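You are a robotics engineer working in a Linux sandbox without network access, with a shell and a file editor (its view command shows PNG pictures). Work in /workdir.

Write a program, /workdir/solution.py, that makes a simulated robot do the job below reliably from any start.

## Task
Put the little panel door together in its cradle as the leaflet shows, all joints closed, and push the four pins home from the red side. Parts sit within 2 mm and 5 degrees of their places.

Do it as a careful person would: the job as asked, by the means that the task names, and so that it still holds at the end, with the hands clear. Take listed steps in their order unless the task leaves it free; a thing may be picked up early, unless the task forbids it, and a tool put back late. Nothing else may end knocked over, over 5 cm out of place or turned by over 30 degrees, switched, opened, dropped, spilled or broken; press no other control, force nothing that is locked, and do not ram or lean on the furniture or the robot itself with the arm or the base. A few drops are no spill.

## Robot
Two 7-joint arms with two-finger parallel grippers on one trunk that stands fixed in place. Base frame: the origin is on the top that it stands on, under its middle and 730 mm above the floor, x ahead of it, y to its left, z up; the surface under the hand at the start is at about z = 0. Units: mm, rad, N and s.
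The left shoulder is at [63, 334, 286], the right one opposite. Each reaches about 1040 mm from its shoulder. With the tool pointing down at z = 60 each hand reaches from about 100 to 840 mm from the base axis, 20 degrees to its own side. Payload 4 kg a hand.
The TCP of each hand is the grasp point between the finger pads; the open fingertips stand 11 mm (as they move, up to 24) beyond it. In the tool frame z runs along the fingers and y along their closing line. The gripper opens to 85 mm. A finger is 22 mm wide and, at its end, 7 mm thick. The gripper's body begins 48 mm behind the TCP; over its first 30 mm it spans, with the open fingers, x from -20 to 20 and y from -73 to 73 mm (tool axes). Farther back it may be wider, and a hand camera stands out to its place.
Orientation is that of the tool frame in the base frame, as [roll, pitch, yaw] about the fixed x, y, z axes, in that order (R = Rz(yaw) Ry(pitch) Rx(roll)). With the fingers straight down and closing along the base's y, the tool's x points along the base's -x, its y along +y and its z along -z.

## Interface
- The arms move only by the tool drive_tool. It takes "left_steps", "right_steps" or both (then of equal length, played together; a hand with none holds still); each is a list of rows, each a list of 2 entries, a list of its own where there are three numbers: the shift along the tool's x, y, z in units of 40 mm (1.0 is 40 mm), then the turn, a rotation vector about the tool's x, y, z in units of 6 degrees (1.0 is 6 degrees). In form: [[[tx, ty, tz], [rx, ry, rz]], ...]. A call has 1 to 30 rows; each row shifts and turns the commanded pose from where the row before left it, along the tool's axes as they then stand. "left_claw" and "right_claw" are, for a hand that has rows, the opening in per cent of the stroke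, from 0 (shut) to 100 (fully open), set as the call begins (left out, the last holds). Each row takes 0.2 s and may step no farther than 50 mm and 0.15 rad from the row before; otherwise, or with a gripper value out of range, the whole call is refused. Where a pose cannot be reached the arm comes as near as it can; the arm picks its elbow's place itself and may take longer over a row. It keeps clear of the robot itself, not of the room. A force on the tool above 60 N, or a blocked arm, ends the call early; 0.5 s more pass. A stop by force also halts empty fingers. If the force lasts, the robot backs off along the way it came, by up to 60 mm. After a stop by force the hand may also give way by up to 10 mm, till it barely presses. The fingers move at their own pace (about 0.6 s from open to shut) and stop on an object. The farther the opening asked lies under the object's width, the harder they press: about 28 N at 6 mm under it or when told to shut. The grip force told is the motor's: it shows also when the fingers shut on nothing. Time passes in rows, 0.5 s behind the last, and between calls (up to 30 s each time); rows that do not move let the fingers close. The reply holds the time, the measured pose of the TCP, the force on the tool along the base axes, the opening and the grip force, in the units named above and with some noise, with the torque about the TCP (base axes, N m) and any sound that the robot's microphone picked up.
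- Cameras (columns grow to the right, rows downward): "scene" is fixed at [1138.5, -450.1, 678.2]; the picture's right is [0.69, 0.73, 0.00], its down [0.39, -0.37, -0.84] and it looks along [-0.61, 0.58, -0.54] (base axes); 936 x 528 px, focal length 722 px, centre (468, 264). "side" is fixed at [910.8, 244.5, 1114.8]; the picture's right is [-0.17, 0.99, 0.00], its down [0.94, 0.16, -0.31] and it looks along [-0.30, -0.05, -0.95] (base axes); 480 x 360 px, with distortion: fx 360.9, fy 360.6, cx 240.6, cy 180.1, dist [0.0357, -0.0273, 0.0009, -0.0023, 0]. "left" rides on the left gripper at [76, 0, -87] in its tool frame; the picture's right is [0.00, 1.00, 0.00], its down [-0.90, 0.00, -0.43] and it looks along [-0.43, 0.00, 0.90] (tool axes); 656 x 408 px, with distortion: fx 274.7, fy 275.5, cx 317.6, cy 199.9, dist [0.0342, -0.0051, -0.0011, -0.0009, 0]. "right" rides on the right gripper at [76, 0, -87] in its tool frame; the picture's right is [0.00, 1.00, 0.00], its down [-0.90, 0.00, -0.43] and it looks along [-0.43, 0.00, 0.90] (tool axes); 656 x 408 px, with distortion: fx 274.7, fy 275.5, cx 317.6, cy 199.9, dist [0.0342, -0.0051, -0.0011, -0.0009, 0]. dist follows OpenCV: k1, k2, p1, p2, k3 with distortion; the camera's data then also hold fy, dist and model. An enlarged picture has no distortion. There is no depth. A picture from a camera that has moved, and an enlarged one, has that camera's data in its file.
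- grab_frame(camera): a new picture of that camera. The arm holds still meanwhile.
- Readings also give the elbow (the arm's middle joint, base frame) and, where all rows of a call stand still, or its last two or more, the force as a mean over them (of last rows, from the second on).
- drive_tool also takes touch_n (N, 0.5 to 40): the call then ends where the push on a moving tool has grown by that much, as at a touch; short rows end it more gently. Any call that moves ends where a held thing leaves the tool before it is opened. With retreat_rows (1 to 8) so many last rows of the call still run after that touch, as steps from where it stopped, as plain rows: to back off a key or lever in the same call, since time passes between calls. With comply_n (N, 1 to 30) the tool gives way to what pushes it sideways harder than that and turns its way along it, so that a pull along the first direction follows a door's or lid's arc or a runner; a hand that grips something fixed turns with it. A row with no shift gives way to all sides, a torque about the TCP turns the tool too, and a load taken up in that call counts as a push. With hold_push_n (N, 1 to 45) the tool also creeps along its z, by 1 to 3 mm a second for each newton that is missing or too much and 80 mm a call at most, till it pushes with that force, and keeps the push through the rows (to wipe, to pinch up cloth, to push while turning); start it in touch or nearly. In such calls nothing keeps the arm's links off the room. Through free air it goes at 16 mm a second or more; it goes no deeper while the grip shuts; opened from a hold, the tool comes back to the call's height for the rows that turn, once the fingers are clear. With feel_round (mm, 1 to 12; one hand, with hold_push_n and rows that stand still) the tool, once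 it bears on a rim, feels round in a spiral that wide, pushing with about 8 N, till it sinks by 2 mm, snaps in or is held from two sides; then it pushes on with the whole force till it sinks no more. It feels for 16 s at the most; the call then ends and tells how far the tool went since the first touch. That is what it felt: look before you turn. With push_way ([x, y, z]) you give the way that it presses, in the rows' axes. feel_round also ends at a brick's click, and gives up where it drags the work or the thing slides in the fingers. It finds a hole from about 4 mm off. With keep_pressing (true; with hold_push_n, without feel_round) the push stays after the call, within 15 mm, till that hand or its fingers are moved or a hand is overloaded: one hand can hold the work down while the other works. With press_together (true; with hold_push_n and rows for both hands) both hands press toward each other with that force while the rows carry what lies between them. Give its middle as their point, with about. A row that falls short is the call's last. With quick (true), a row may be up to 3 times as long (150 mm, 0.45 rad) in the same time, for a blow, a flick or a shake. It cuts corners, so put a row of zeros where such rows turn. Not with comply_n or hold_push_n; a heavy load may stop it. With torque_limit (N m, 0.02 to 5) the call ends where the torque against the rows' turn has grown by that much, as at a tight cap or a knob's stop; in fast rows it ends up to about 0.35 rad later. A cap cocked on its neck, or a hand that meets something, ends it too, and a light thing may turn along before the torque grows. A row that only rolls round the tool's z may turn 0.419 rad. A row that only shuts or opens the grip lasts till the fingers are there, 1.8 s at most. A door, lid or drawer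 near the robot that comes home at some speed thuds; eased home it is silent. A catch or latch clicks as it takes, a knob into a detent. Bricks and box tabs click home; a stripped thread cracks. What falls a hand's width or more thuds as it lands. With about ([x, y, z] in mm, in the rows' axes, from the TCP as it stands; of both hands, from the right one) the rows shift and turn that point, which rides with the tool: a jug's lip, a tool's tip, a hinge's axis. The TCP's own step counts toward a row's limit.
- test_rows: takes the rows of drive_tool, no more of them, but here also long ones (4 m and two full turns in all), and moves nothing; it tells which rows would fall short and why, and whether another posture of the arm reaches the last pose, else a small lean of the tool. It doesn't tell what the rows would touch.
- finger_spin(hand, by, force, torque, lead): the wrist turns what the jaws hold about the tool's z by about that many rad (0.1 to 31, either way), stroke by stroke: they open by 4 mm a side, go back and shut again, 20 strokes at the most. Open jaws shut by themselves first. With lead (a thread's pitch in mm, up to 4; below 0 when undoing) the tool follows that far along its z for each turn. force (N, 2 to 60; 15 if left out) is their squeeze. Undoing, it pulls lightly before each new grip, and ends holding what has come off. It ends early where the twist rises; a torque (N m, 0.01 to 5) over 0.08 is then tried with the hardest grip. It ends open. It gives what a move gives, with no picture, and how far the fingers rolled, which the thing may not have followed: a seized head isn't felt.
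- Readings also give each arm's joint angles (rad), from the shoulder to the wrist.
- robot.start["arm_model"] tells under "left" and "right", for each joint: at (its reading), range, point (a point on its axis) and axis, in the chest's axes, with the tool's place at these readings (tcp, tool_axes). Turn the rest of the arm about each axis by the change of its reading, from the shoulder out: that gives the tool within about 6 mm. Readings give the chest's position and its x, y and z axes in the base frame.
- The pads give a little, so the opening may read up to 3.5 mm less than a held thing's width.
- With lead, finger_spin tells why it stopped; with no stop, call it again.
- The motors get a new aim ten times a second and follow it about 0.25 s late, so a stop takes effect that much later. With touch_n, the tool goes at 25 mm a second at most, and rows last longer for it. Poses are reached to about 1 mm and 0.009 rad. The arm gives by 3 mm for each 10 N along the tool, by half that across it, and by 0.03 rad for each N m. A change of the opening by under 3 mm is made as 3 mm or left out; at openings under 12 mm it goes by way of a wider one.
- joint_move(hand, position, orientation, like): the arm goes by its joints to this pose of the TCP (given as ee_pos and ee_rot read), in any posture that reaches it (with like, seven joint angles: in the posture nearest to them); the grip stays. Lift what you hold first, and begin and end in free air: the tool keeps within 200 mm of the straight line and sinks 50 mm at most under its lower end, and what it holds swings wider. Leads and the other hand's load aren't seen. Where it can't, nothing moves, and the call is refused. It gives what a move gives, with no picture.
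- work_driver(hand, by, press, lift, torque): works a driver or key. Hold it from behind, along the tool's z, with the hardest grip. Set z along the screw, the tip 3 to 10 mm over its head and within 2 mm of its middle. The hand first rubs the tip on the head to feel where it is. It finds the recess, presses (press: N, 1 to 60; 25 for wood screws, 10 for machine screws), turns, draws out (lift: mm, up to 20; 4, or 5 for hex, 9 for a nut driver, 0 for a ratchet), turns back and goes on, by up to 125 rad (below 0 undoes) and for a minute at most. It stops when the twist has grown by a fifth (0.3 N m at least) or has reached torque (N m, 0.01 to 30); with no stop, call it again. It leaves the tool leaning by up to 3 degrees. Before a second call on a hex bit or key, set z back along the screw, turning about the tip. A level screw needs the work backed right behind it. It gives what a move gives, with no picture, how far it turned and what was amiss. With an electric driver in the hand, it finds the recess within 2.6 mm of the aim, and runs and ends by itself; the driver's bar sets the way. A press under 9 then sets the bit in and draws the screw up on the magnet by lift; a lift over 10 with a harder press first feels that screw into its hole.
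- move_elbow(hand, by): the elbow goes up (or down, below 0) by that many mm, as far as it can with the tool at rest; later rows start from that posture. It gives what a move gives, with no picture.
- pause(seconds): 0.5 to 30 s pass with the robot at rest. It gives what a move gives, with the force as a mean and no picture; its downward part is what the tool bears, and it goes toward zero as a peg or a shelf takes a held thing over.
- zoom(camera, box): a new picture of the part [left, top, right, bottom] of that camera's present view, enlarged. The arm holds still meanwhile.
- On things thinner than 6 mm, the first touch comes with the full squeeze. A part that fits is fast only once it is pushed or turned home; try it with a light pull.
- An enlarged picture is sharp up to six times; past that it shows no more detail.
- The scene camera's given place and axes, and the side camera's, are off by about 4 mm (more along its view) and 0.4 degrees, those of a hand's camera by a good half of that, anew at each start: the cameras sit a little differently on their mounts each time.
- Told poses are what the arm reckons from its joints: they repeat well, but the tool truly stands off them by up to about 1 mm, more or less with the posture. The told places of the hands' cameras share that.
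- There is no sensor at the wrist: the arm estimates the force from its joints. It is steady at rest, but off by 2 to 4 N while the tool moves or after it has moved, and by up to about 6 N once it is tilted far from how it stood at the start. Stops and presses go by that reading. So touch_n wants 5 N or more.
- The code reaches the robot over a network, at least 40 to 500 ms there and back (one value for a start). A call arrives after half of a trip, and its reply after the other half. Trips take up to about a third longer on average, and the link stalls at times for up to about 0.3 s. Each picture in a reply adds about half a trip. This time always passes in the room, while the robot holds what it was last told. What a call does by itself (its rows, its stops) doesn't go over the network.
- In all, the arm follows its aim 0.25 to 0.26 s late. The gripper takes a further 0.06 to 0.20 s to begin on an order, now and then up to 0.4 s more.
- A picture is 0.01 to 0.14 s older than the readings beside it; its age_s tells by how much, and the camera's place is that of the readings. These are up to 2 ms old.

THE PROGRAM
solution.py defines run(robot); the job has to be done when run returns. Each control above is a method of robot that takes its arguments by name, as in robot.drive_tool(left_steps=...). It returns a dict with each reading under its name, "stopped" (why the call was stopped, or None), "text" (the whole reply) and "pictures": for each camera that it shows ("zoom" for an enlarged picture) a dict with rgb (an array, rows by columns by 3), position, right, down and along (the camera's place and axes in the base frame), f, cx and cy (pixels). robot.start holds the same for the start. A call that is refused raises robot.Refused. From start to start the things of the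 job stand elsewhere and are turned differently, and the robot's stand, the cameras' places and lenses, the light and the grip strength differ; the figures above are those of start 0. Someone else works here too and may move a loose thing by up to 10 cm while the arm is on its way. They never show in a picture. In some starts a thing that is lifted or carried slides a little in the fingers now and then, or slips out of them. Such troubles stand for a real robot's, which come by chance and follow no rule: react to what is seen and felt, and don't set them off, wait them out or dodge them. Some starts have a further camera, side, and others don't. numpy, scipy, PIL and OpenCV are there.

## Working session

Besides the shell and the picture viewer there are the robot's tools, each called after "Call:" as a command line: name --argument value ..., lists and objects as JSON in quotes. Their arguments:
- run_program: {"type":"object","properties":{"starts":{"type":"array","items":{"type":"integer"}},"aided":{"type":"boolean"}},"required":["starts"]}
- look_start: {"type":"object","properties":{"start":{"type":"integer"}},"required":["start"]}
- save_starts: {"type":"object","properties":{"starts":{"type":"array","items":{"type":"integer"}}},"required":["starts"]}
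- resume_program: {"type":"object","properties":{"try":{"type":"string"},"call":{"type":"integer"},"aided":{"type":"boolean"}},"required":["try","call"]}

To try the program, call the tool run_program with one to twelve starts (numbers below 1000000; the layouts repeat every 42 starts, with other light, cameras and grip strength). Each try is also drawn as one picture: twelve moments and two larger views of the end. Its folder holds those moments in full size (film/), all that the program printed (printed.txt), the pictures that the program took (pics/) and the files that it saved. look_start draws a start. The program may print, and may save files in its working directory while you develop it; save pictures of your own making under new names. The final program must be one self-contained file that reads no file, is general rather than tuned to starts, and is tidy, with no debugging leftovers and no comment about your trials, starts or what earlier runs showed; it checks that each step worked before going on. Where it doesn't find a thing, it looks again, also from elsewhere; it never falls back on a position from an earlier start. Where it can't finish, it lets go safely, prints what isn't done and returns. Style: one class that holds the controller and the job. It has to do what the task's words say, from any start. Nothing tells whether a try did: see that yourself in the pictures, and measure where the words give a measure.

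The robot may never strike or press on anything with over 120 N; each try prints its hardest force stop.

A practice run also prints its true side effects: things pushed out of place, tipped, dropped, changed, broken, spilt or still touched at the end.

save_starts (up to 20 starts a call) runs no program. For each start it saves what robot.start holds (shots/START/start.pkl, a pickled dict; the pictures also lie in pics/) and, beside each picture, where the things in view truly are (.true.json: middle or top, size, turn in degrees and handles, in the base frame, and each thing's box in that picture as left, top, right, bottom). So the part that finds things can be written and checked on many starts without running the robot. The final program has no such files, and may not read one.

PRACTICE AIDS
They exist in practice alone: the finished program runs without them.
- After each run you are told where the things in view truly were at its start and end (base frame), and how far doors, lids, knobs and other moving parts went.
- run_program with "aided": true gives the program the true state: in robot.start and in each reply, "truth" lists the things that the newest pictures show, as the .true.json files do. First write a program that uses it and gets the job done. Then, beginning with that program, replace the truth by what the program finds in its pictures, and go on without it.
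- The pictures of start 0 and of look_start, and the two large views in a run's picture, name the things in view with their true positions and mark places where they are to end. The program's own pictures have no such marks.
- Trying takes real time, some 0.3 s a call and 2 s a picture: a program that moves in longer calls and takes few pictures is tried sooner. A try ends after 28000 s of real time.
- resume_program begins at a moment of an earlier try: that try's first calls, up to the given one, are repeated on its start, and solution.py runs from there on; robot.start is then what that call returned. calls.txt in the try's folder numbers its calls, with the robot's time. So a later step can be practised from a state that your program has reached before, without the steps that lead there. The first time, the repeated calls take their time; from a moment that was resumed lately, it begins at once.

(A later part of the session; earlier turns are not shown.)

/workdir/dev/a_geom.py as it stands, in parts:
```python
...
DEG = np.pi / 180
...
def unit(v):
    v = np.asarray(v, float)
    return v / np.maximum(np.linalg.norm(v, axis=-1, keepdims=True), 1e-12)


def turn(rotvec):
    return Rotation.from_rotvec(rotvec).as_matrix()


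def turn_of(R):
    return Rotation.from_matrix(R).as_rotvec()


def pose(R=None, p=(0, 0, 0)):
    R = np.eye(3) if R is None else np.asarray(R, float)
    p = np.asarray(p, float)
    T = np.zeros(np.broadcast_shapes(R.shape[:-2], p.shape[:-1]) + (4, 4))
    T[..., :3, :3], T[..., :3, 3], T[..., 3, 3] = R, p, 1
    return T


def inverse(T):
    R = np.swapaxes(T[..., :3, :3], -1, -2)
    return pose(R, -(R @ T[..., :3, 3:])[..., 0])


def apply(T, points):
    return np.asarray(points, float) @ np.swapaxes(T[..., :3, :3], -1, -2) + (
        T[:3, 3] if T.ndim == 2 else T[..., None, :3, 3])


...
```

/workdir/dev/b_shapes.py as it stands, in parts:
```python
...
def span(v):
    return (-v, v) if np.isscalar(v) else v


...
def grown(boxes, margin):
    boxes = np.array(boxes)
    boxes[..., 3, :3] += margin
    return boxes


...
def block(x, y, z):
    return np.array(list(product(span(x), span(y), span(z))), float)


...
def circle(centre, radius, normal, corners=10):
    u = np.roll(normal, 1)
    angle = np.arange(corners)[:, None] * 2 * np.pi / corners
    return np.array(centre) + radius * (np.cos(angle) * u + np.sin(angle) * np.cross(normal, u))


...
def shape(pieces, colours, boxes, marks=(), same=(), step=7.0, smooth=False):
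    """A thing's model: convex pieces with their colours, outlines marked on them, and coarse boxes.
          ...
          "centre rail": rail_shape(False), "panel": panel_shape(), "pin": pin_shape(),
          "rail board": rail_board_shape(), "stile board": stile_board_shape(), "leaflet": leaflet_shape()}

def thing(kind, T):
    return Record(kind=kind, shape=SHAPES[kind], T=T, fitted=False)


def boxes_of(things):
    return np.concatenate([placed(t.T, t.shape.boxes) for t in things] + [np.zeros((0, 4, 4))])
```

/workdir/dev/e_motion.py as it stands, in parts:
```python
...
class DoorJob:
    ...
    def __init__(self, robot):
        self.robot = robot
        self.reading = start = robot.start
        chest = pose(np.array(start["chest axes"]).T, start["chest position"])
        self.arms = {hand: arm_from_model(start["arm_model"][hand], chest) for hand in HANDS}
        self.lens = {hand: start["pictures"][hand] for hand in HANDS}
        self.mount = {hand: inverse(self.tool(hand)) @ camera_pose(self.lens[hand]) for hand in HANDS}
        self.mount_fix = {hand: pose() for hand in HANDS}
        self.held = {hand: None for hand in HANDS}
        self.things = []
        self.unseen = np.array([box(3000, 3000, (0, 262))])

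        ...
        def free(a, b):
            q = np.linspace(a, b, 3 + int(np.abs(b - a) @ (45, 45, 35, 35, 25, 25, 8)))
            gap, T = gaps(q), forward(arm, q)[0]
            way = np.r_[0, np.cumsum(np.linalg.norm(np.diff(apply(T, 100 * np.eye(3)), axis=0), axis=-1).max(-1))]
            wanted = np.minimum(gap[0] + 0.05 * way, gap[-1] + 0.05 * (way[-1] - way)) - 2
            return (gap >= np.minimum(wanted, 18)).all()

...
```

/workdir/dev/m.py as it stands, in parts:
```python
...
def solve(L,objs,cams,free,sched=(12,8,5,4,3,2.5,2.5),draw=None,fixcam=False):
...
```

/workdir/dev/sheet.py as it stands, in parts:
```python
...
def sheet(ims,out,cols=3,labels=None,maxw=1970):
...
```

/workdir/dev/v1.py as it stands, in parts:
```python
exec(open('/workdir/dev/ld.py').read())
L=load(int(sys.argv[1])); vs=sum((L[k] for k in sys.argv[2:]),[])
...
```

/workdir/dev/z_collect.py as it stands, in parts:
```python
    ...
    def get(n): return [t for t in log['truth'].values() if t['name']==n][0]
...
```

```bash
cd /workdir && cat > dev/c_vision.py <<'EOF'


# ---------------------------------------------------------------- pictures

def camera_pose(picture):
    axes = np.array([picture["right"], picture["down"], picture["along"]]).T
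    return pose(Rotation.from_matrix(axes).as_matrix(), picture["position"])


def view_of(picture, hand, mount_fix, fingers):
    told = camera_pose(picture)
    return Record(rgb=picture["rgb"], hand=hand, told=told, T=told @ mount_fix, fingers=grown(fingers, 2),
                  f=picture["f"], centre=np.array([picture["cx"], picture["cy"]]) - 0.5, cache={})


def cached(work):
    """Keeps what is worked out from a view's pixels with that view."""
    def once(view, *args):
        if (work, args) not in view.cache:
            view.cache[work, args] = work(view, *args)
        return view.cache[work, args]
    return once


def project(view, points):
    p = apply(inverse(view.T), points)
    depth = np.maximum(p[..., 2], 1.0)
    return view.f * p[..., :2] / depth[..., None] + view.centre, depth


def rays(view, uv):
    return unit(np.concatenate([(uv - view.centre) / view.f, np.ones_like(uv[..., :1])], -1)) @ view.T[:3, :3].T


def in_frame(view, uv, margin=4):
    height, width = view.rgb.shape[:2]
    u, v = uv[..., 0], uv[..., 1]
    return (u > margin) & (v > margin) & (u < width - 1 - margin) & (v < height - 1 - margin)


def pixels(view, uv):
    """Row and column of the pixels nearest to uv."""
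    height, width = view.rgb.shape[:2]
    return np.clip(uv[..., 1] + 0.5, 0, height - 1).astype(int), np.clip(uv[..., 0] + 0.5, 0, width - 1).astype(int)


@cached
def tones(view, blur):
    """Brightness, warmth and yellowness, on a log scale so that shade changes only the first."""
    light = np.log(cv2.GaussianBlur(view.rgb.astype(np.float32), (0, 0), blur) + 10)
    return light @ np.float32([[0.35, 1, -1], [0.5, 0, 2], [0.15, -1, -1]])


def box_planes(boxes):
    normals = np.swapaxes(boxes[:, :3, :3], 1, 2)
    normals = np.concatenate([normals, -normals], 1)
    offsets = -np.einsum("bkc,bc->bk", normals, boxes[:, :3, 3]) - np.tile(boxes[:, 3, :3], 2)
    return np.concatenate([normals, offsets[..., None]], -1)


def blocked(points, eye, planes):
    """Which points have one of the convex pieces between them and the eye."""
    start = planes[..., :3] @ points.T + planes[..., 3:] + 0.05
    rate = (planes[..., :3] @ eye + planes[..., 3] + 0.05)[..., None] - start
    t = -start / np.where(np.abs(rate) < 1e-9, 1e-9, rate)
    enter, leave = np.where(rate < -1e-9, t, 0).max(1), np.where(rate < -1e-9, 1, t).min(1)
    return (np.minimum(leave, 1) > np.maximum(enter, 0) + 5e-4).any(0)


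def in_sight(view, part, local, screens, wanted):
    """The numbers of those wanted points of the part that the view shows."""
    eye, world = view.T[:3, 3], apply(part.T, local)
    keep = np.nonzero(wanted & in_frame(view, project(view, world)[0]))[0]
    keep = keep[~blocked(local[keep], apply(inverse(part.T), eye), part.shape.planes)]
    return keep[~blocked(world[keep], eye, box_planes(np.concatenate([view.fingers, grown(screens, -0.8)])))]


def outline(view, part, screens):
    """The points on the part's edges that the view shows, and how its moves shift them across the edges."""
    form, C = part.shape, view.T
    facing = np.einsum("nkc,nc->nk", form.normals, apply(inverse(part.T), C[:3, 3]) - form.points) > 0
    wanted = facing.any(1)
    if form.smooth:
        wanted &= (facing[:, 0] != facing[:, 1]) | (np.prod(form.normals, axis=1).sum(1) < 0.85)
    keep = in_sight(view, part, form.points, screens, wanted)
    points, along = apply(part.T, form.points[keep]), form.along[keep] @ part.T[:3, :3].T
    uv, depth = project(view, points)
    run = (project(view, points + 0.1 * along)[0] - uv) * 10 * form.span[keep, None]
    across, length = unit(run)[:, ::-1] * (-1, 1), np.linalg.norm(run, axis=1)
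    shift = np.c_[across * view.f, -(across * (uv - view.centre)).sum(1)] / depth[:, None] @ C[:3, :3].T
    return Record(view=view, index=keep, points=points, uv=uv, run=run, across=across, scale=view.f / depth,
                  weight=np.minimum(length / 8, 1.5), shift=shift,
                  J=np.c_[shift, np.cross(points - part.T[:3, 3], shift)])


def contrast(line, reach):
    """How strong an edge the picture has at each offset across the outline, up to reach mm off."""
    width = max(reach * np.median(line.scale), 2.5)
    step = max(0.5, width / 20)
    offsets = step * np.arange(-np.ceil(width / step) - 3, np.ceil(width / step) + 4)
    image = tones(line.view, 0.6 * 2 ** max(0, round(np.log2(step * 1.3))))
    grid = (line.uv[:, None, None] + line.across[:, None, None] * offsets[:, None, None]
            + line.run[:, None, None] * np.linspace(-0.4, 0.4, 5)[:, None]).astype(np.float32)
    profile = cv2.remap(image, grid.reshape(len(grid), -1, 2), None, cv2.INTER_LINEAR, borderMode=cv2.BORDER_REPLICATE)
    profile = profile.reshape(len(grid), -1, 5, 3).mean(2)
    return offsets[2:-2], np.linalg.norm((profile[:, 4:] - profile[:, :-4]) * (1, 0.7, 0.7), axis=-1), width


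def peaks_of(strength):
    peak = np.zeros(strength.shape)
    peak[:, 1:-1] = (strength[:, 1:-1] > strength[:, :-2]) & (strength[:, 1:-1] >= strength[:, 2:])
    return peak * strength ** 2 / (strength ** 2 + 0.09 ** 2)


def nearest_edges(line, reach):
    """For each point of the outline the offset of the picture's edge in pixels, and how sure that edge is."""
    offsets, strength, width = contrast(line, reach)
    peaks = peaks_of(strength)
    best = np.clip((peaks * np.exp(-2 * (offsets / width) ** 2)).argmax(1), 1, len(offsets) - 2)
    each = np.arange(len(best))
    before, at, after = (strength[each, best + k] for k in (-1, 0, 1))
    fine = np.clip(0.5 * (before - after) / np.minimum(before - 2 * at + after, -1e-6), -0.5, 0.5)
    return offsets[best] + fine * (offsets[1] - offsets[0]), peaks[each, best], width


def outlines(views, part, screens):
    return [line for line in (outline(view, part, screens) for view in views) if len(line.uv) > 2]


def nudged(T, step):
    return pose(turn(step[3:]) @ T[:3, :3], T[:3, 3] + step[:3])


def freedom(shift, angle, axes=np.eye(3)):
    """How far a pose may be off, in mm and degrees along the axes: the root of its covariance."""
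    return np.kron(np.eye(2), axes) * np.r_[np.ones(3) * shift, np.ones(3) * angle * DEG]


def snap(part, views, screens, free):
    """Searches the poses that free allows for the one whose outline lies best on the pictures' edges."""
    lines = outlines(views, part, screens)
    if not lines:
        return
    tables = []
    for line in lines:
        spread = np.linalg.norm(line.J @ free, axis=1) / line.scale
        offsets, strength, _ = contrast(line, 2.5 * np.percentile(spread, 80) + 1)
        tables.append((line, offsets, peaks_of(strength).astype(np.float32)))
    rng, kept = np.random.default_rng(0), np.zeros((1, 6))
    for spread, count in ((1.0, 1500), (0.45, 500), (0.2, 400), (0.1, 300)):
        tried = np.r_[kept, kept[rng.integers(len(kept), size=count)] + spread * rng.normal(size=(count, 6))]
        score = -0.3 * (tried ** 2).sum(1)
        for line, offsets, peaks in tables:
            blur = 0.8 + 3 * spread
            table = np.minimum(cv2.GaussianBlur(peaks, (25, 1), blur) * blur * 2.5, 1)
            table -= table.mean(1, keepdims=True)
            table[:, [0, -1]] = 0
            at = (tried @ (line.J @ free).T - offsets[0]) / (offsets[1] - offsets[0]) + 0.5
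            score += table[np.arange(len(table)), np.clip(at, 0, len(offsets) - 1).astype(int)] @ line.weight
        kept = tried[np.argsort(-score)[:max(4, int(24 * spread))]]
    part.T = nudged(part.T, free @ kept[0])


def equations(line, J, reach):
    offset, sure, width = nearest_edges(line, reach)
    weight = line.weight * sure / (1 + (3 * offset / width) ** 2) / (1 + (0.25 * line.scale) ** 2)
    return J.T @ (J * weight[:, None]), J.T @ (weight * offset)


def fit(part, views, screens, free, reaches=(2.5, 1.6, 1.0, 0.7), search=True):
    """Moves the part, as far as free lets it, till its edges lie on those in the pictures."""
    start, prior = part.T, np.linalg.inv(free @ free.T)
    if search:
        snap(part, views, screens, free)
    for reach in reaches:
        H, g = prior.copy(), prior @ np.r_[(start - part.T)[:3, 3], turn_of(start[:3, :3] @ part.T[:3, :3].T)]
        for line in outlines(views, part, screens):
            dH, dg = equations(line, line.J, reach)
            H, g = H + dH, g + dg
        part.T = nudged(part.T, np.linalg.solve(H, g))


def calibrate(part, views, screens, free):
    """Fits a standing thing together with the camera's error on its mount, and returns that error."""
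    prior = np.zeros((12, 12))
    prior[:6, :6], prior[6:, 6:] = np.linalg.inv(free @ free.T), np.diag([0.5] * 3 + [1e5] * 3)
    start, error = part.T, np.zeros(6)
    for reach in (6, 5, 4, 3, 2, 1.5, 1, 1):
        H = prior.copy()
        g = prior @ np.r_[(start - part.T)[:3, 3], turn_of(start[:3, :3] @ part.T[:3, :3].T), -error]
        for line in outlines(views, part, screens):
            R, eye = line.view.T[:3, :3], line.view.T[:3, 3]
            dH, dg = equations(line, np.c_[line.J, -line.shift @ R, np.cross(line.shift, line.points - eye) @ R], reach)
            H, g = H + dH, g + dg
        step = np.linalg.solve(H, g)
        part.T, error = nudged(part.T, step[:6]), error + step[6:]
        for view in views:
            view.T = view.told @ nudged(pose(), error)
    return nudged(pose(), error)


def edge_support(part, views, screens, within=0.8):
    """The share of the part's outline that lies on edges in the pictures, and how much outline shows."""
    found = total = 0.0
    for line in outlines(views, part, screens):
        offset, sure, _ = nearest_edges(line, within)
        found += line.weight @ (sure * np.exp(-0.5 * (offset / np.maximum(within * line.scale, 0.9)) ** 2))
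        total += line.weight.sum()
    return found / max(total, 1e-6), total
EOF
cat > dev/ld.py <<'EOF'
import pickle,sys,glob,time
exec(''.join(open('/workdir/dev/'+f).read() for f in ('a_geom.py','b_shapes.py','c_vision.py','d_find.py')))
sys.path.insert(0,'/workdir/dev'); from sheet import sheet
np.set_printoptions(precision=2,suppress=True,linewidth=170)
STARTS=[0,1,2,3,6,7,8,9,11,12,14,16,19,22]
def load(s):
    L=pickle.load(open(sorted(glob.glob(f'/workdir/runs/00[89]_start{s}/log.pkl'))[-1],'rb'))
    for k in('wide','cal','rail','stile'):
        for v in L[k]: v.cache={}
    return L
KIND={'door cradle':'cradle','oak stile':'stile','drawbore pin':'pin','oak end rail':'end rail','oak centre rail':'centre rail','raised walnut panel':'panel','door leaflet':'leaflet','rail and panel board':'rail board','stile and pin board':'stile board'}
def truth(L,kind): return [t for t in L['truth'].values() if KIND.get(t['name'])==kind]
def standing(L,kind):
    t=truth(L,kind)[0]; return thing(kind,pose(turn(Z*t['yaw']*DEG),t['centre'][:2]+[0]))
def overlay(v,things,extra=()):
    im=v.rgb.copy()
    for k,t in enumerate(things):
        line=outline(v,t,boxes_of([o for o in list(things)+list(extra) if o is not t]))
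        col={'end rail':(0,255,255),'centre rail':(255,0,255),'pin':(0,255,0),'stile':(0,255,255),'panel':(255,255,0)}.get(t.kind,(60,60,255))
        for u in line.uv: cv2.circle(im,tuple(np.round(u*8).astype(int)),6,col,-1,cv2.LINE_AA,3)
    return im
def show(views,things,cols=3,out='/workdir/pics/a.png',maxw=1970): sheet([overlay(v,things) for v in views],out,cols,maxw=maxw)
def eul(T): return Rotation.from_matrix(T[:3,:3]).as_euler('xyz',degrees=True)
EOF
touch dev/d_find.py
cat > dev/v2.py <<'EOF'
exec(open('/workdir/dev/ld.py').read())
NO=np.zeros((0,4,4)); ST=freedom((3,3,.4),(.15,.15,2))
for s in STARTS:
    L=load(s); t0=time.time(); out=[]
    for h,kind in(('left','cradle'),('right','stile board')):
        c=standing(L,kind); T0=c.T; vs=[v for v in L['cal'] if v.hand==h]
        e0=edge_support(c,vs,NO)[0]
        fix=calibrate(c,vs,NO,ST)
        for v in L['wide']+L['rail']+L['stile']:
            if v.hand==h: v.T=v.told@fix
        out+=[h,fix[:3,3],turn_of(fix[:3,:3])/DEG,(c.T-T0)[:3,3],'%.2f %.2f'%(e0,edge_support(c,vs,NO)[0])]
    print(s,*out,'%.1f'%(time.time()-t0))
    row=[]
    for kind,key in(('cradle','cal'),('rail board','rail'),('stile board','stile'),('leaflet','wide')):
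        c=standing(L,kind); vs=L[key][:3] if key=='cal' else L[key]; fit(c,vs,NO,ST); tn={}
        for v in vs:
            f=c.shape; fac=(f.spot_normals*(apply(inverse(c.T),v.T[:3,3])-f.spots)).sum(1)>0
            k=in_sight(v,c,f.spots,NO,fac); px=tones(v,1.2)[pixels(v,project(v,apply(c.T,f.spots[k]))[0])]
            for col in set(f.spot_colours[k]): tn.setdefault(int(col),[]).append(px[f.spot_colours[k]==col])
        row+=[kind[:5],'%.2f'%edge_support(c,vs,NO)[0]]+[np.median(np.concatenate(tn[k]),0) for k in sorted(tn)]
    print('    ',*row)
EOF
python3 dev/v2.py
```

```text
0 left [1.39 3.01 0.76] [0.35 0.24 0.08] [ 1.88  0.13 -0.05] 0.25 0.62 right [-0.07  0.94 -0.27] [0.1  0.1  0.05] [ 0.1   0.87 -0.05] 0.49 0.76 0.1
     cradl 0.62 [5.37 0.52 0.17] rail  0.62 [4.84 0.65 0.13] [4.91 0.18 0.05] stile 0.75 [5.23 0.29 0.06] [5.2  0.19 0.03] leafl 0.53 [5.51 0.18 0.1 ]
1 left [-1.29  0.92 -2.58] [ 0.08 -0.1  -0.02] [-1.11 -2.42 -0.23] 0.26 0.81 right [-0.45  0.48  3.25] [ 0.22 -0.13 -0.04] [-0.19 -1.77  0.22] 0.24 0.81 0.2
     cradl 0.81 [5.17 0.52 0.11] rail  0.69 [4.61 0.52 0.11] [4.61 0.03 0.02] stile 0.75 [5.26 0.32 0.13] [ 5.08  0.08 -0.  ] leafl 0.72 [5.17 0.29 0.04]
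2 left [-1.7   0.23 -2.01] [-0.07 -0.    0.04] [-0.36  0.6  -0.15] 0.40 0.79 right [ 0.42 -0.51 -1.84] [ 0.12 -0.14 -0.08] [ 0.03 -0.54 -0.11] 0.42 0.82 0.1
     cradl 0.79 [4.99 0.49 0.14] rail  0.64 [4.64 0.55 0.13] [4.41 0.08 0.04] stile 0.77 [5.08 0.42 0.15] [4.82 0.13 0.01] leafl 0.68 [4.77 0.34 0.08]
3 left [-0.63  1.13 -0.22] [ 0.09 -0.14 -0.06] [ 0.02  2.1  -0.05] 0.43 0.83 right [-0.41 -1.47  1.14] [ 0.15 -0.07 -0.02] [-0.38  0.36  0.13] 0.29 0.82 0.2
     cradl 0.83 [5.01 0.62 0.13] rail  0.68 [4.6  0.59 0.13] [4.6  0.07 0.04] stile 0.76 [5.03 0.47 0.16] [ 4.86  0.19 -0.01] leafl 0.69 [5.11 0.33 0.06]
6 left [-0.34  2.2   1.04] [-0.1  -0.13 -0.05] [ 0.74  0.21 -0.  ] 0.28 0.82 right [-0.61  1.5  -1.28] [0.18 0.14 0.08] [ 0.35  0.13 -0.13] 0.60 0.77 0.1
     cradl 0.82 [5.24 0.54 0.08] rail  0.72 [4.71 0.59 0.06] [ 4.74  0.23 -0.02] stile 0.74 [5.14 0.35 0.12] [ 4.94  0.14 -0.03] leafl 0.70 [5.17 0.3  0.  ]
7 left [-1.29  1.29 -2.53] [-0.08 -0.06 -0.  ] [-0.16  1.52 -0.23] 0.38 0.83 right [0.35 1.3  3.3 ] [ 0.11 -0.07 -0.04] [-0.77  0.71  0.19] 0.45 0.83 0.2
     cradl 0.83 [5.14 0.42 0.1 ] rail  0.67 [4.62 0.44 0.1 ] [ 4.59 -0.08  0.02] stile 0.79 [4.97 0.5  0.15] [4.82 0.1  0.02] leafl 0.74 [5.06 0.22 0.05]
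8 left [ 0.39  1.03 -0.76] [0.05 0.06 0.02] [-0.31  0.02 -0.09] 0.58 0.82 right [ 0.19 -0.28  0.98] [0.14 0.08 0.04] [0.52 1.06 0.08] 0.40 0.82 0.1
     cradl 0.82 [5.11 0.61 0.1 ] rail  0.66 [4.58 0.58 0.11] [4.55 0.09 0.02] stile 0.77 [4.84 0.52 0.16] [4.63 0.11 0.04] leafl 0.70 [5.1  0.31 0.03]
9 left [ 2.66 -0.66 -0.6 ] [ 0.23 -0.12 -0.12] [ 0.74  0.12 -0.02] 0.35 0.83 right [-0.51  0.99 -1.51] [ 0.11 -0.1  -0.04] [ 0.29  0.19 -0.14] 0.48 0.80 0.1
     cradl 0.83 [5.02 0.52 0.11] rail  0.68 [4.46 0.52 0.1 ] [4.56 0.03 0.02] stile 0.71 [5.07 0.41 0.17] [4.86 0.07 0.02] leafl 0.61 [5.08 0.24 0.05]
11 left [-1.45  1.06 -1.07] [0.47 0.05 0.05] [-0.09  0.38 -0.13] 0.34 0.59 right [0.46 0.01 5.29] [0.23 0.05 0.01] [-0.95 -0.85  0.38] 0.16 0.85 0.2
     cradl 0.59 [4.78 0.58 0.11] rail  0.61 [4.54 0.61 0.11] [4.38 0.08 0.03] stile 0.81 [4.93 0.57 0.15] [4.74 0.1  0.02] leafl 0.69 [4.95 0.31 0.06]
12 left [-0.46  0.78 -4.6 ] [-0.04 -0.01  0.  ] [-0.77  0.67 -0.35] 0.34 0.84 right [ 0.57 -1.71 -2.56] [-0.04  0.08  0.03] [-1.09  0.12 -0.12] 0.31 0.70 0.2
     cradl 0.84 [5.08 0.56 0.1 ] rail  0.70 [4.46 0.58 0.09] [4.72 0.1  0.02] stile 0.72 [5.27 0.34 0.13] [ 5.03  0.08 -0.01] leafl 0.82 [5.25 0.27 0.06]
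14 left [ 1.45 -0.25 -3.97] [0.08 0.16 0.05] [-0.78  0.32 -0.28] 0.32 0.82 right [-0.57  1.14  1.51] [0.06 0.11 0.07] [-0.36 -0.06  0.08] 0.57 0.84 0.2
     cradl 0.82 [5.04 0.54 0.13] rail  0.65 [4.75 0.54 0.13] [ 4.78 -0.    0.04] stile 0.79 [5.01 0.51 0.15] [4.86 0.07 0.01] leafl 0.66 [5.05 0.25 0.07]
16 left [ 0.52  2.62 -0.51] [0.31 0.07 0.02] [ 0.02 -1.65 -0.13] 0.39 0.82 right [ 0.51  0.44 -2.62] [0.05 0.06 0.02] [-0.2  -1.17 -0.2 ] 0.50 0.82 0.1
     cradl 0.82 [5.15 0.71 0.07] rail  0.72 [4.62 0.69 0.05] [ 4.71  0.22 -0.03] stile 0.80 [5.08 0.47 0.17] [4.94 0.24 0.01] leafl 0.69 [5.29 0.42 0.04]
19 left [-0.93 -0.98  0.64] [ 0.34 -0.01  0.02] [ 0.33 -0.02  0.08] 0.25 0.86 right [ 1.81 -0.36 -2.7 ] [-0.05  0.01 -0.05] [-0.7  -1.56 -0.18] 0.35 0.78 0.1
     cradl 0.86 [5.31 0.54 0.11] rail  0.74 [4.81 0.56 0.1 ] [4.78 0.08 0.02] stile 0.69 [5.15 0.27 0.09] [5.11 0.06 0.03] leafl 0.75 [5.37 0.27 0.06]
22 left [ 1.33 -0.59  4.09] [ 0.08 -0.12 -0.09] [ 0.29 -0.61  0.32] 0.49 0.81 right [0.11 1.94 2.66] [-0.18 -0.11 -0.06] [-1.44 -0.3   0.12] 0.18 0.79 0.1
     cradl 0.81 [5.24 0.63 0.13] rail  0.65 [4.54 0.66 0.13] [4.73 0.2  0.04] stile 0.76 [5.01 0.38 0.12] [4.89 0.14 0.  ] leafl 0.72 [5.25 0.4  0.08]
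```

```bash
cd /workdir && cat > dev/v3.py <<'EOF'
exec(open('/workdir/dev/ld.py').read())
NO=np.zeros((0,4,4)); ST=freedom((3,3,.4),(.15,.15,2)); ims=[]
for s in (0,11):
    L=load(s); c=standing(L,'cradle'); vs=[v for v in L['cal'] if v.hand=='left']
    fix=calibrate(c,vs,NO,ST); ims+=[overlay(v,[c]) for v in vs]
    for v in vs:
        d=thing('cradle',c.T); fit(d,[v],NO,freedom(3,1)); print(s,edge_support(c,[v],NO),edge_support(d,[v],NO),(inverse(c.T)@d.T)[:3,3],eul(inverse(c.T)@d.T))
sheet(ims,'/workdir/pics/a.png',3)
EOF
python3 dev/v3.py
```

```text
0 (np.float64(0.7196869226758775), np.float64(475.55933254827795)) (np.float64(0.8594675101403071), np.float64(474.582534415067)) [-1.96 -0.18 -0.61] [-0.12 -0.04 -0.01]
0 (np.float64(0.7629312329459789), np.float64(394.87664877184875)) (np.float64(0.8558259237487786), np.float64(398.0928061363509)) [ 2.9   0.05 -1.04] [0.12 0.48 0.01]
0 (np.float64(0.39905939851553063), np.float64(481.46492081853705)) (np.float64(0.8437694317468926), np.float64(479.19616696382667)) [ 0.14  4.16 -0.95] [-0.45  0.37 -0.07]
11 (np.float64(0.8164045231044871), np.float64(430.5506348120656)) (np.float64(0.876497520821794), np.float64(434.0689417430884)) [-1.02 -0.22 -0.47] [-0.18 -0.05 -0.  ]
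11 (np.float64(0.718046531409147), np.float64(453.7843736025481)) (np.float64(0.86522832107426), np.float64(453.6943715613712)) [ 2.5   0.3  -0.14] [ 0.36  0.11 -0.01]
11 (np.float64(0.3062823339860281), np.float64(539.2113972374797)) (np.float64(0.8668635865306737), np.float64(537.8446131971016)) [ 0.32  3.34 -0.29] [ 0.22  0.42 -0.01]
```

View /workdir/pics/a.png

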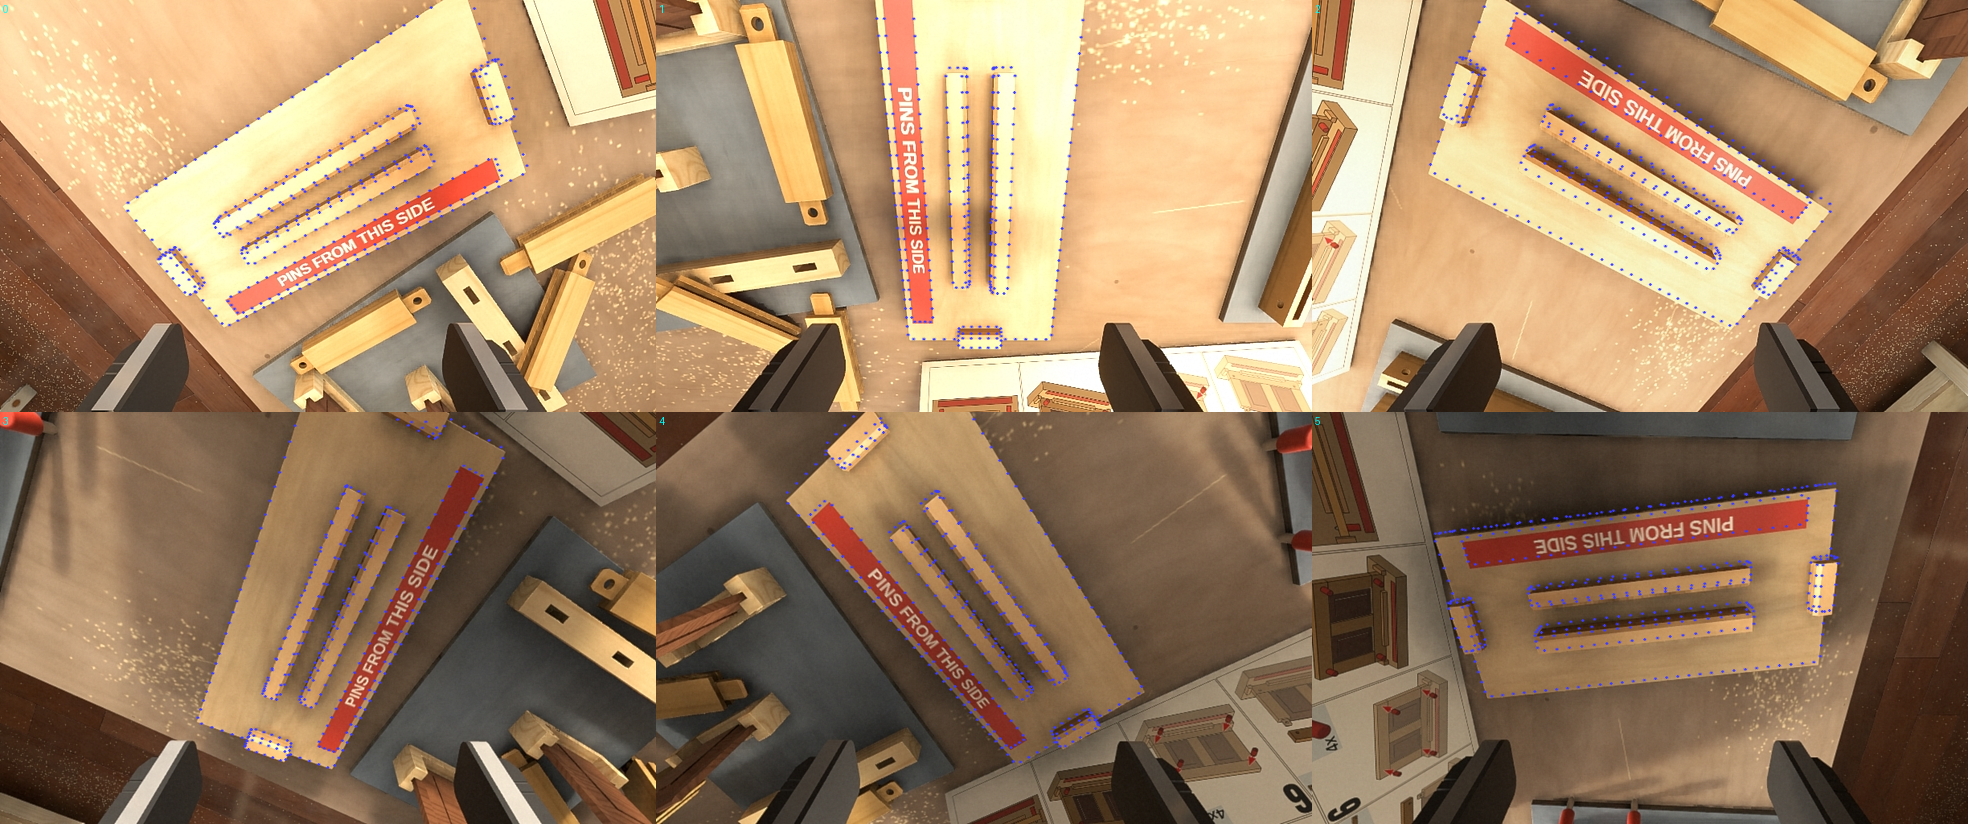

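```bash
cd /workdir && python3 - <<'EOF'
s=open('dev/c_vision.py').read()
a=s.index('def equations'); b=s.index('def edge_support')
s=s[:a]+'''def fit(part, views, screens, free, reaches=(2.5, 1.6, 1.0, 0.7), search=True):
    """Moves the part, as far as free lets it, till its edges lie on those in the pictures.

    Returns the covariance of the pose.
    """
    start, prior = part.T, np.linalg.inv(free @ free.T)
    if search:
        snap(part, views, screens, free)
    for reach in reaches:
        H, g = prior.copy(), prior @ step_to(part.T, start)
        for line in outlines(views, part, screens):
            offset, sure, width = nearest_edges(line, reach)
            weight = line.weight * sure / (1 + (3 * offset / width) ** 2) / (1 + (0.25 * line.scale) ** 2)
            H += line.J.T @ (line.J * weight[:, None])
            g += line.J.T @ (weight * offset)
        part.T = nudged(part.T, np.linalg.solve(H, g))
    return np.linalg.inv(H)


def calibrate(part, views, screens):
    """Fits a standing thing together with the camera's error on its mount, and returns that error."""
    H = np.diag(np.r_[freedom((5, 5, 0.3), (0.1, 0.1, 3)).diagonal(), freedom(2.5, 0.2).diagonal()] ** -2)
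    g = np.zeros(12)
    for view in views:
        seen = thing(part.kind, part.T)
        view.T, R = view.told, view.told[:3, :3]
        fit(seen, [view], screens, freedom((4, 4, 3), (0.3, 0.3, 0.8)))
        spread = fit(seen, [view], screens, freedom(10, 3), search=False) + freedom(0.2, 0.03) ** 2
        lever = np.cross(R.T, (seen.T - view.T)[:3, 3]).T
        J = np.c_[np.eye(6), -np.block([[R, lever], [0 * R, R]])]
        H += J.T @ np.linalg.solve(spread, J)
        g += J.T @ np.linalg.solve(spread, step_to(part.T, seen.T))
    step = np.linalg.solve(H, g)
    part.T = nudged(part.T, step[:6])
    return nudged(pose(), step[6:])


'''+s[b:]
s=s.replace('''def freedom(''','''def step_to(A, B):
    return np.r_[B[:3, 3] - A[:3, 3], turn_of(B[:3, :3] @ A[:3, :3].T)]


def freedom(''')
open('dev/c_vision.py','w').write(s)
EOF
cat >> dev/ld.py <<'EOF'
NO=np.zeros((0,4,4))
def calibrated(s):
    L=load(s); L['fix']={}
    for h,kind in(('left','cradle'),('right','stile board')):
        c=standing(L,kind); fix=L['fix'][h]=calibrate(c,[v for v in L['cal'] if v.hand==h],NO); L[kind]=c
        for v in L['wide']+L['rail']+L['stile']+L['cal']:
            if v.hand==h: v.T=v.told@fix
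    return L
EOF
cat > dev/v2.py <<'EOF'
exec(open('/workdir/dev/ld.py').read())
for s in STARTS:
    L=calibrated(s); out=[]
    for h,kind in(('left','cradle'),('right','stile board')):
        c=L[kind]; fix=L['fix'][h]
        out+=[h,fix[:3,3],turn_of(fix[:3,:3])/DEG,(c.T-standing(L,kind).T)[:3,3],'%.2f'%(edge_support(c,[v for v in L['cal'] if v.hand==h],NO)[0])]
    print(s,*out)
EOF
python3 dev/v2.py
```

```text
0 left [ 4.11 -0.16 -1.37] [ 0.14  0.01 -0.03] [ 1.53 -1.21 -0.02] 0.85 right [-0.13  0.97 -0.31] [0.1  0.11 0.05] [ 0.09  0.87 -0.01] 0.76
1 left [-1.45  1.69 -2.65] [ 0.19 -0.07 -0.02] [-1.08 -2.4  -0.05] 0.81 right [-0.76  0.52  3.44] [ 0.24 -0.09 -0.03] [-0.18 -1.76  0.04] 0.81
2 left [-1.75 -0.04 -2.14] [-0.12  0.01  0.02] [-0.32  0.61 -0.03] 0.79 right [ 0.27 -0.67 -1.98] [ 0.09 -0.12 -0.06] [ 0.01 -0.51 -0.02] 0.82
3 left [-0.48  1.33 -0.22] [ 0.12 -0.17 -0.08] [ 0.    2.11 -0.01] 0.83 right [-0.31 -1.55  1.24] [ 0.14 -0.08 -0.03] [-0.39  0.36  0.03] 0.82
6 left [-0.34  2.24  1.05] [-0.08 -0.13 -0.06] [ 0.74  0.23 -0.  ] 0.82 right [-0.45  1.72 -1.35] [0.21 0.12 0.06] [ 0.32  0.14 -0.03] 0.77
7 left [-1.39  1.55 -2.67] [-0.05 -0.04 -0.01] [-0.15  1.52 -0.04] 0.83 right [0.19 1.48 3.5 ] [ 0.15 -0.05 -0.02] [-0.74  0.7   0.04] 0.83
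8 left [ 0.44  0.96 -0.83] [0.03 0.05 0.02] [-0.31  0.01 -0.02] 0.82 right [ 0.02 -0.11  1.08] [0.17 0.1  0.05] [0.51 1.07 0.01] 0.82
9 left [ 2.17 -0.51 -0.6 ] [ 0.25 -0.06 -0.05] [ 0.74  0.12 -0.  ] 0.83 right [-0.65  1.07 -1.62] [ 0.12 -0.08 -0.03] [ 0.3   0.19 -0.03] 0.80
11 left [-0.41 -0.98 -2.46] [ 0.4  -0.18 -0.08] [-0.57 -0.73 -0.03] 0.86 right [0.31 0.32 5.66] [0.3  0.07 0.03] [-0.96 -0.85  0.07] 0.85
12 left [-0.09  1.1  -4.84] [-0.02 -0.06 -0.03] [-0.74  0.68 -0.07] 0.84 right [ 0.62 -1.77 -2.65] [-0.07  0.07  0.03] [-1.1   0.13 -0.02] 0.70
14 left [ 1.89 -0.29 -4.19] [0.05 0.09 0.03] [-0.77  0.33 -0.05] 0.82 right [-0.76  1.03  1.55] [0.05 0.14 0.08] [-0.37 -0.05  0.01] 0.84
16 left [ 0.77  3.05 -0.55] [0.38 0.03 0.01] [ 0.02 -1.61 -0.03] 0.82 right [ 0.73  0.48 -2.77] [0.04 0.03 0.01] [-0.2  -1.18 -0.04] 0.82
19 left [-0.92 -1.43  0.63] [ 0.27 -0.01  0.01] [ 0.3  -0.04  0.02] 0.86 right [ 2.03 -0.15 -2.83] [-0.04 -0.03 -0.04] [-0.7  -1.58 -0.04] 0.78
22 left [ 1.07 -0.27  4.4 ] [ 0.15 -0.08 -0.05] [ 0.33 -0.61  0.06] 0.81 right [-0.43  2.06  2.81] [-0.16 -0.05 -0.02] [-1.46 -0.27  0.02] 0.79
```

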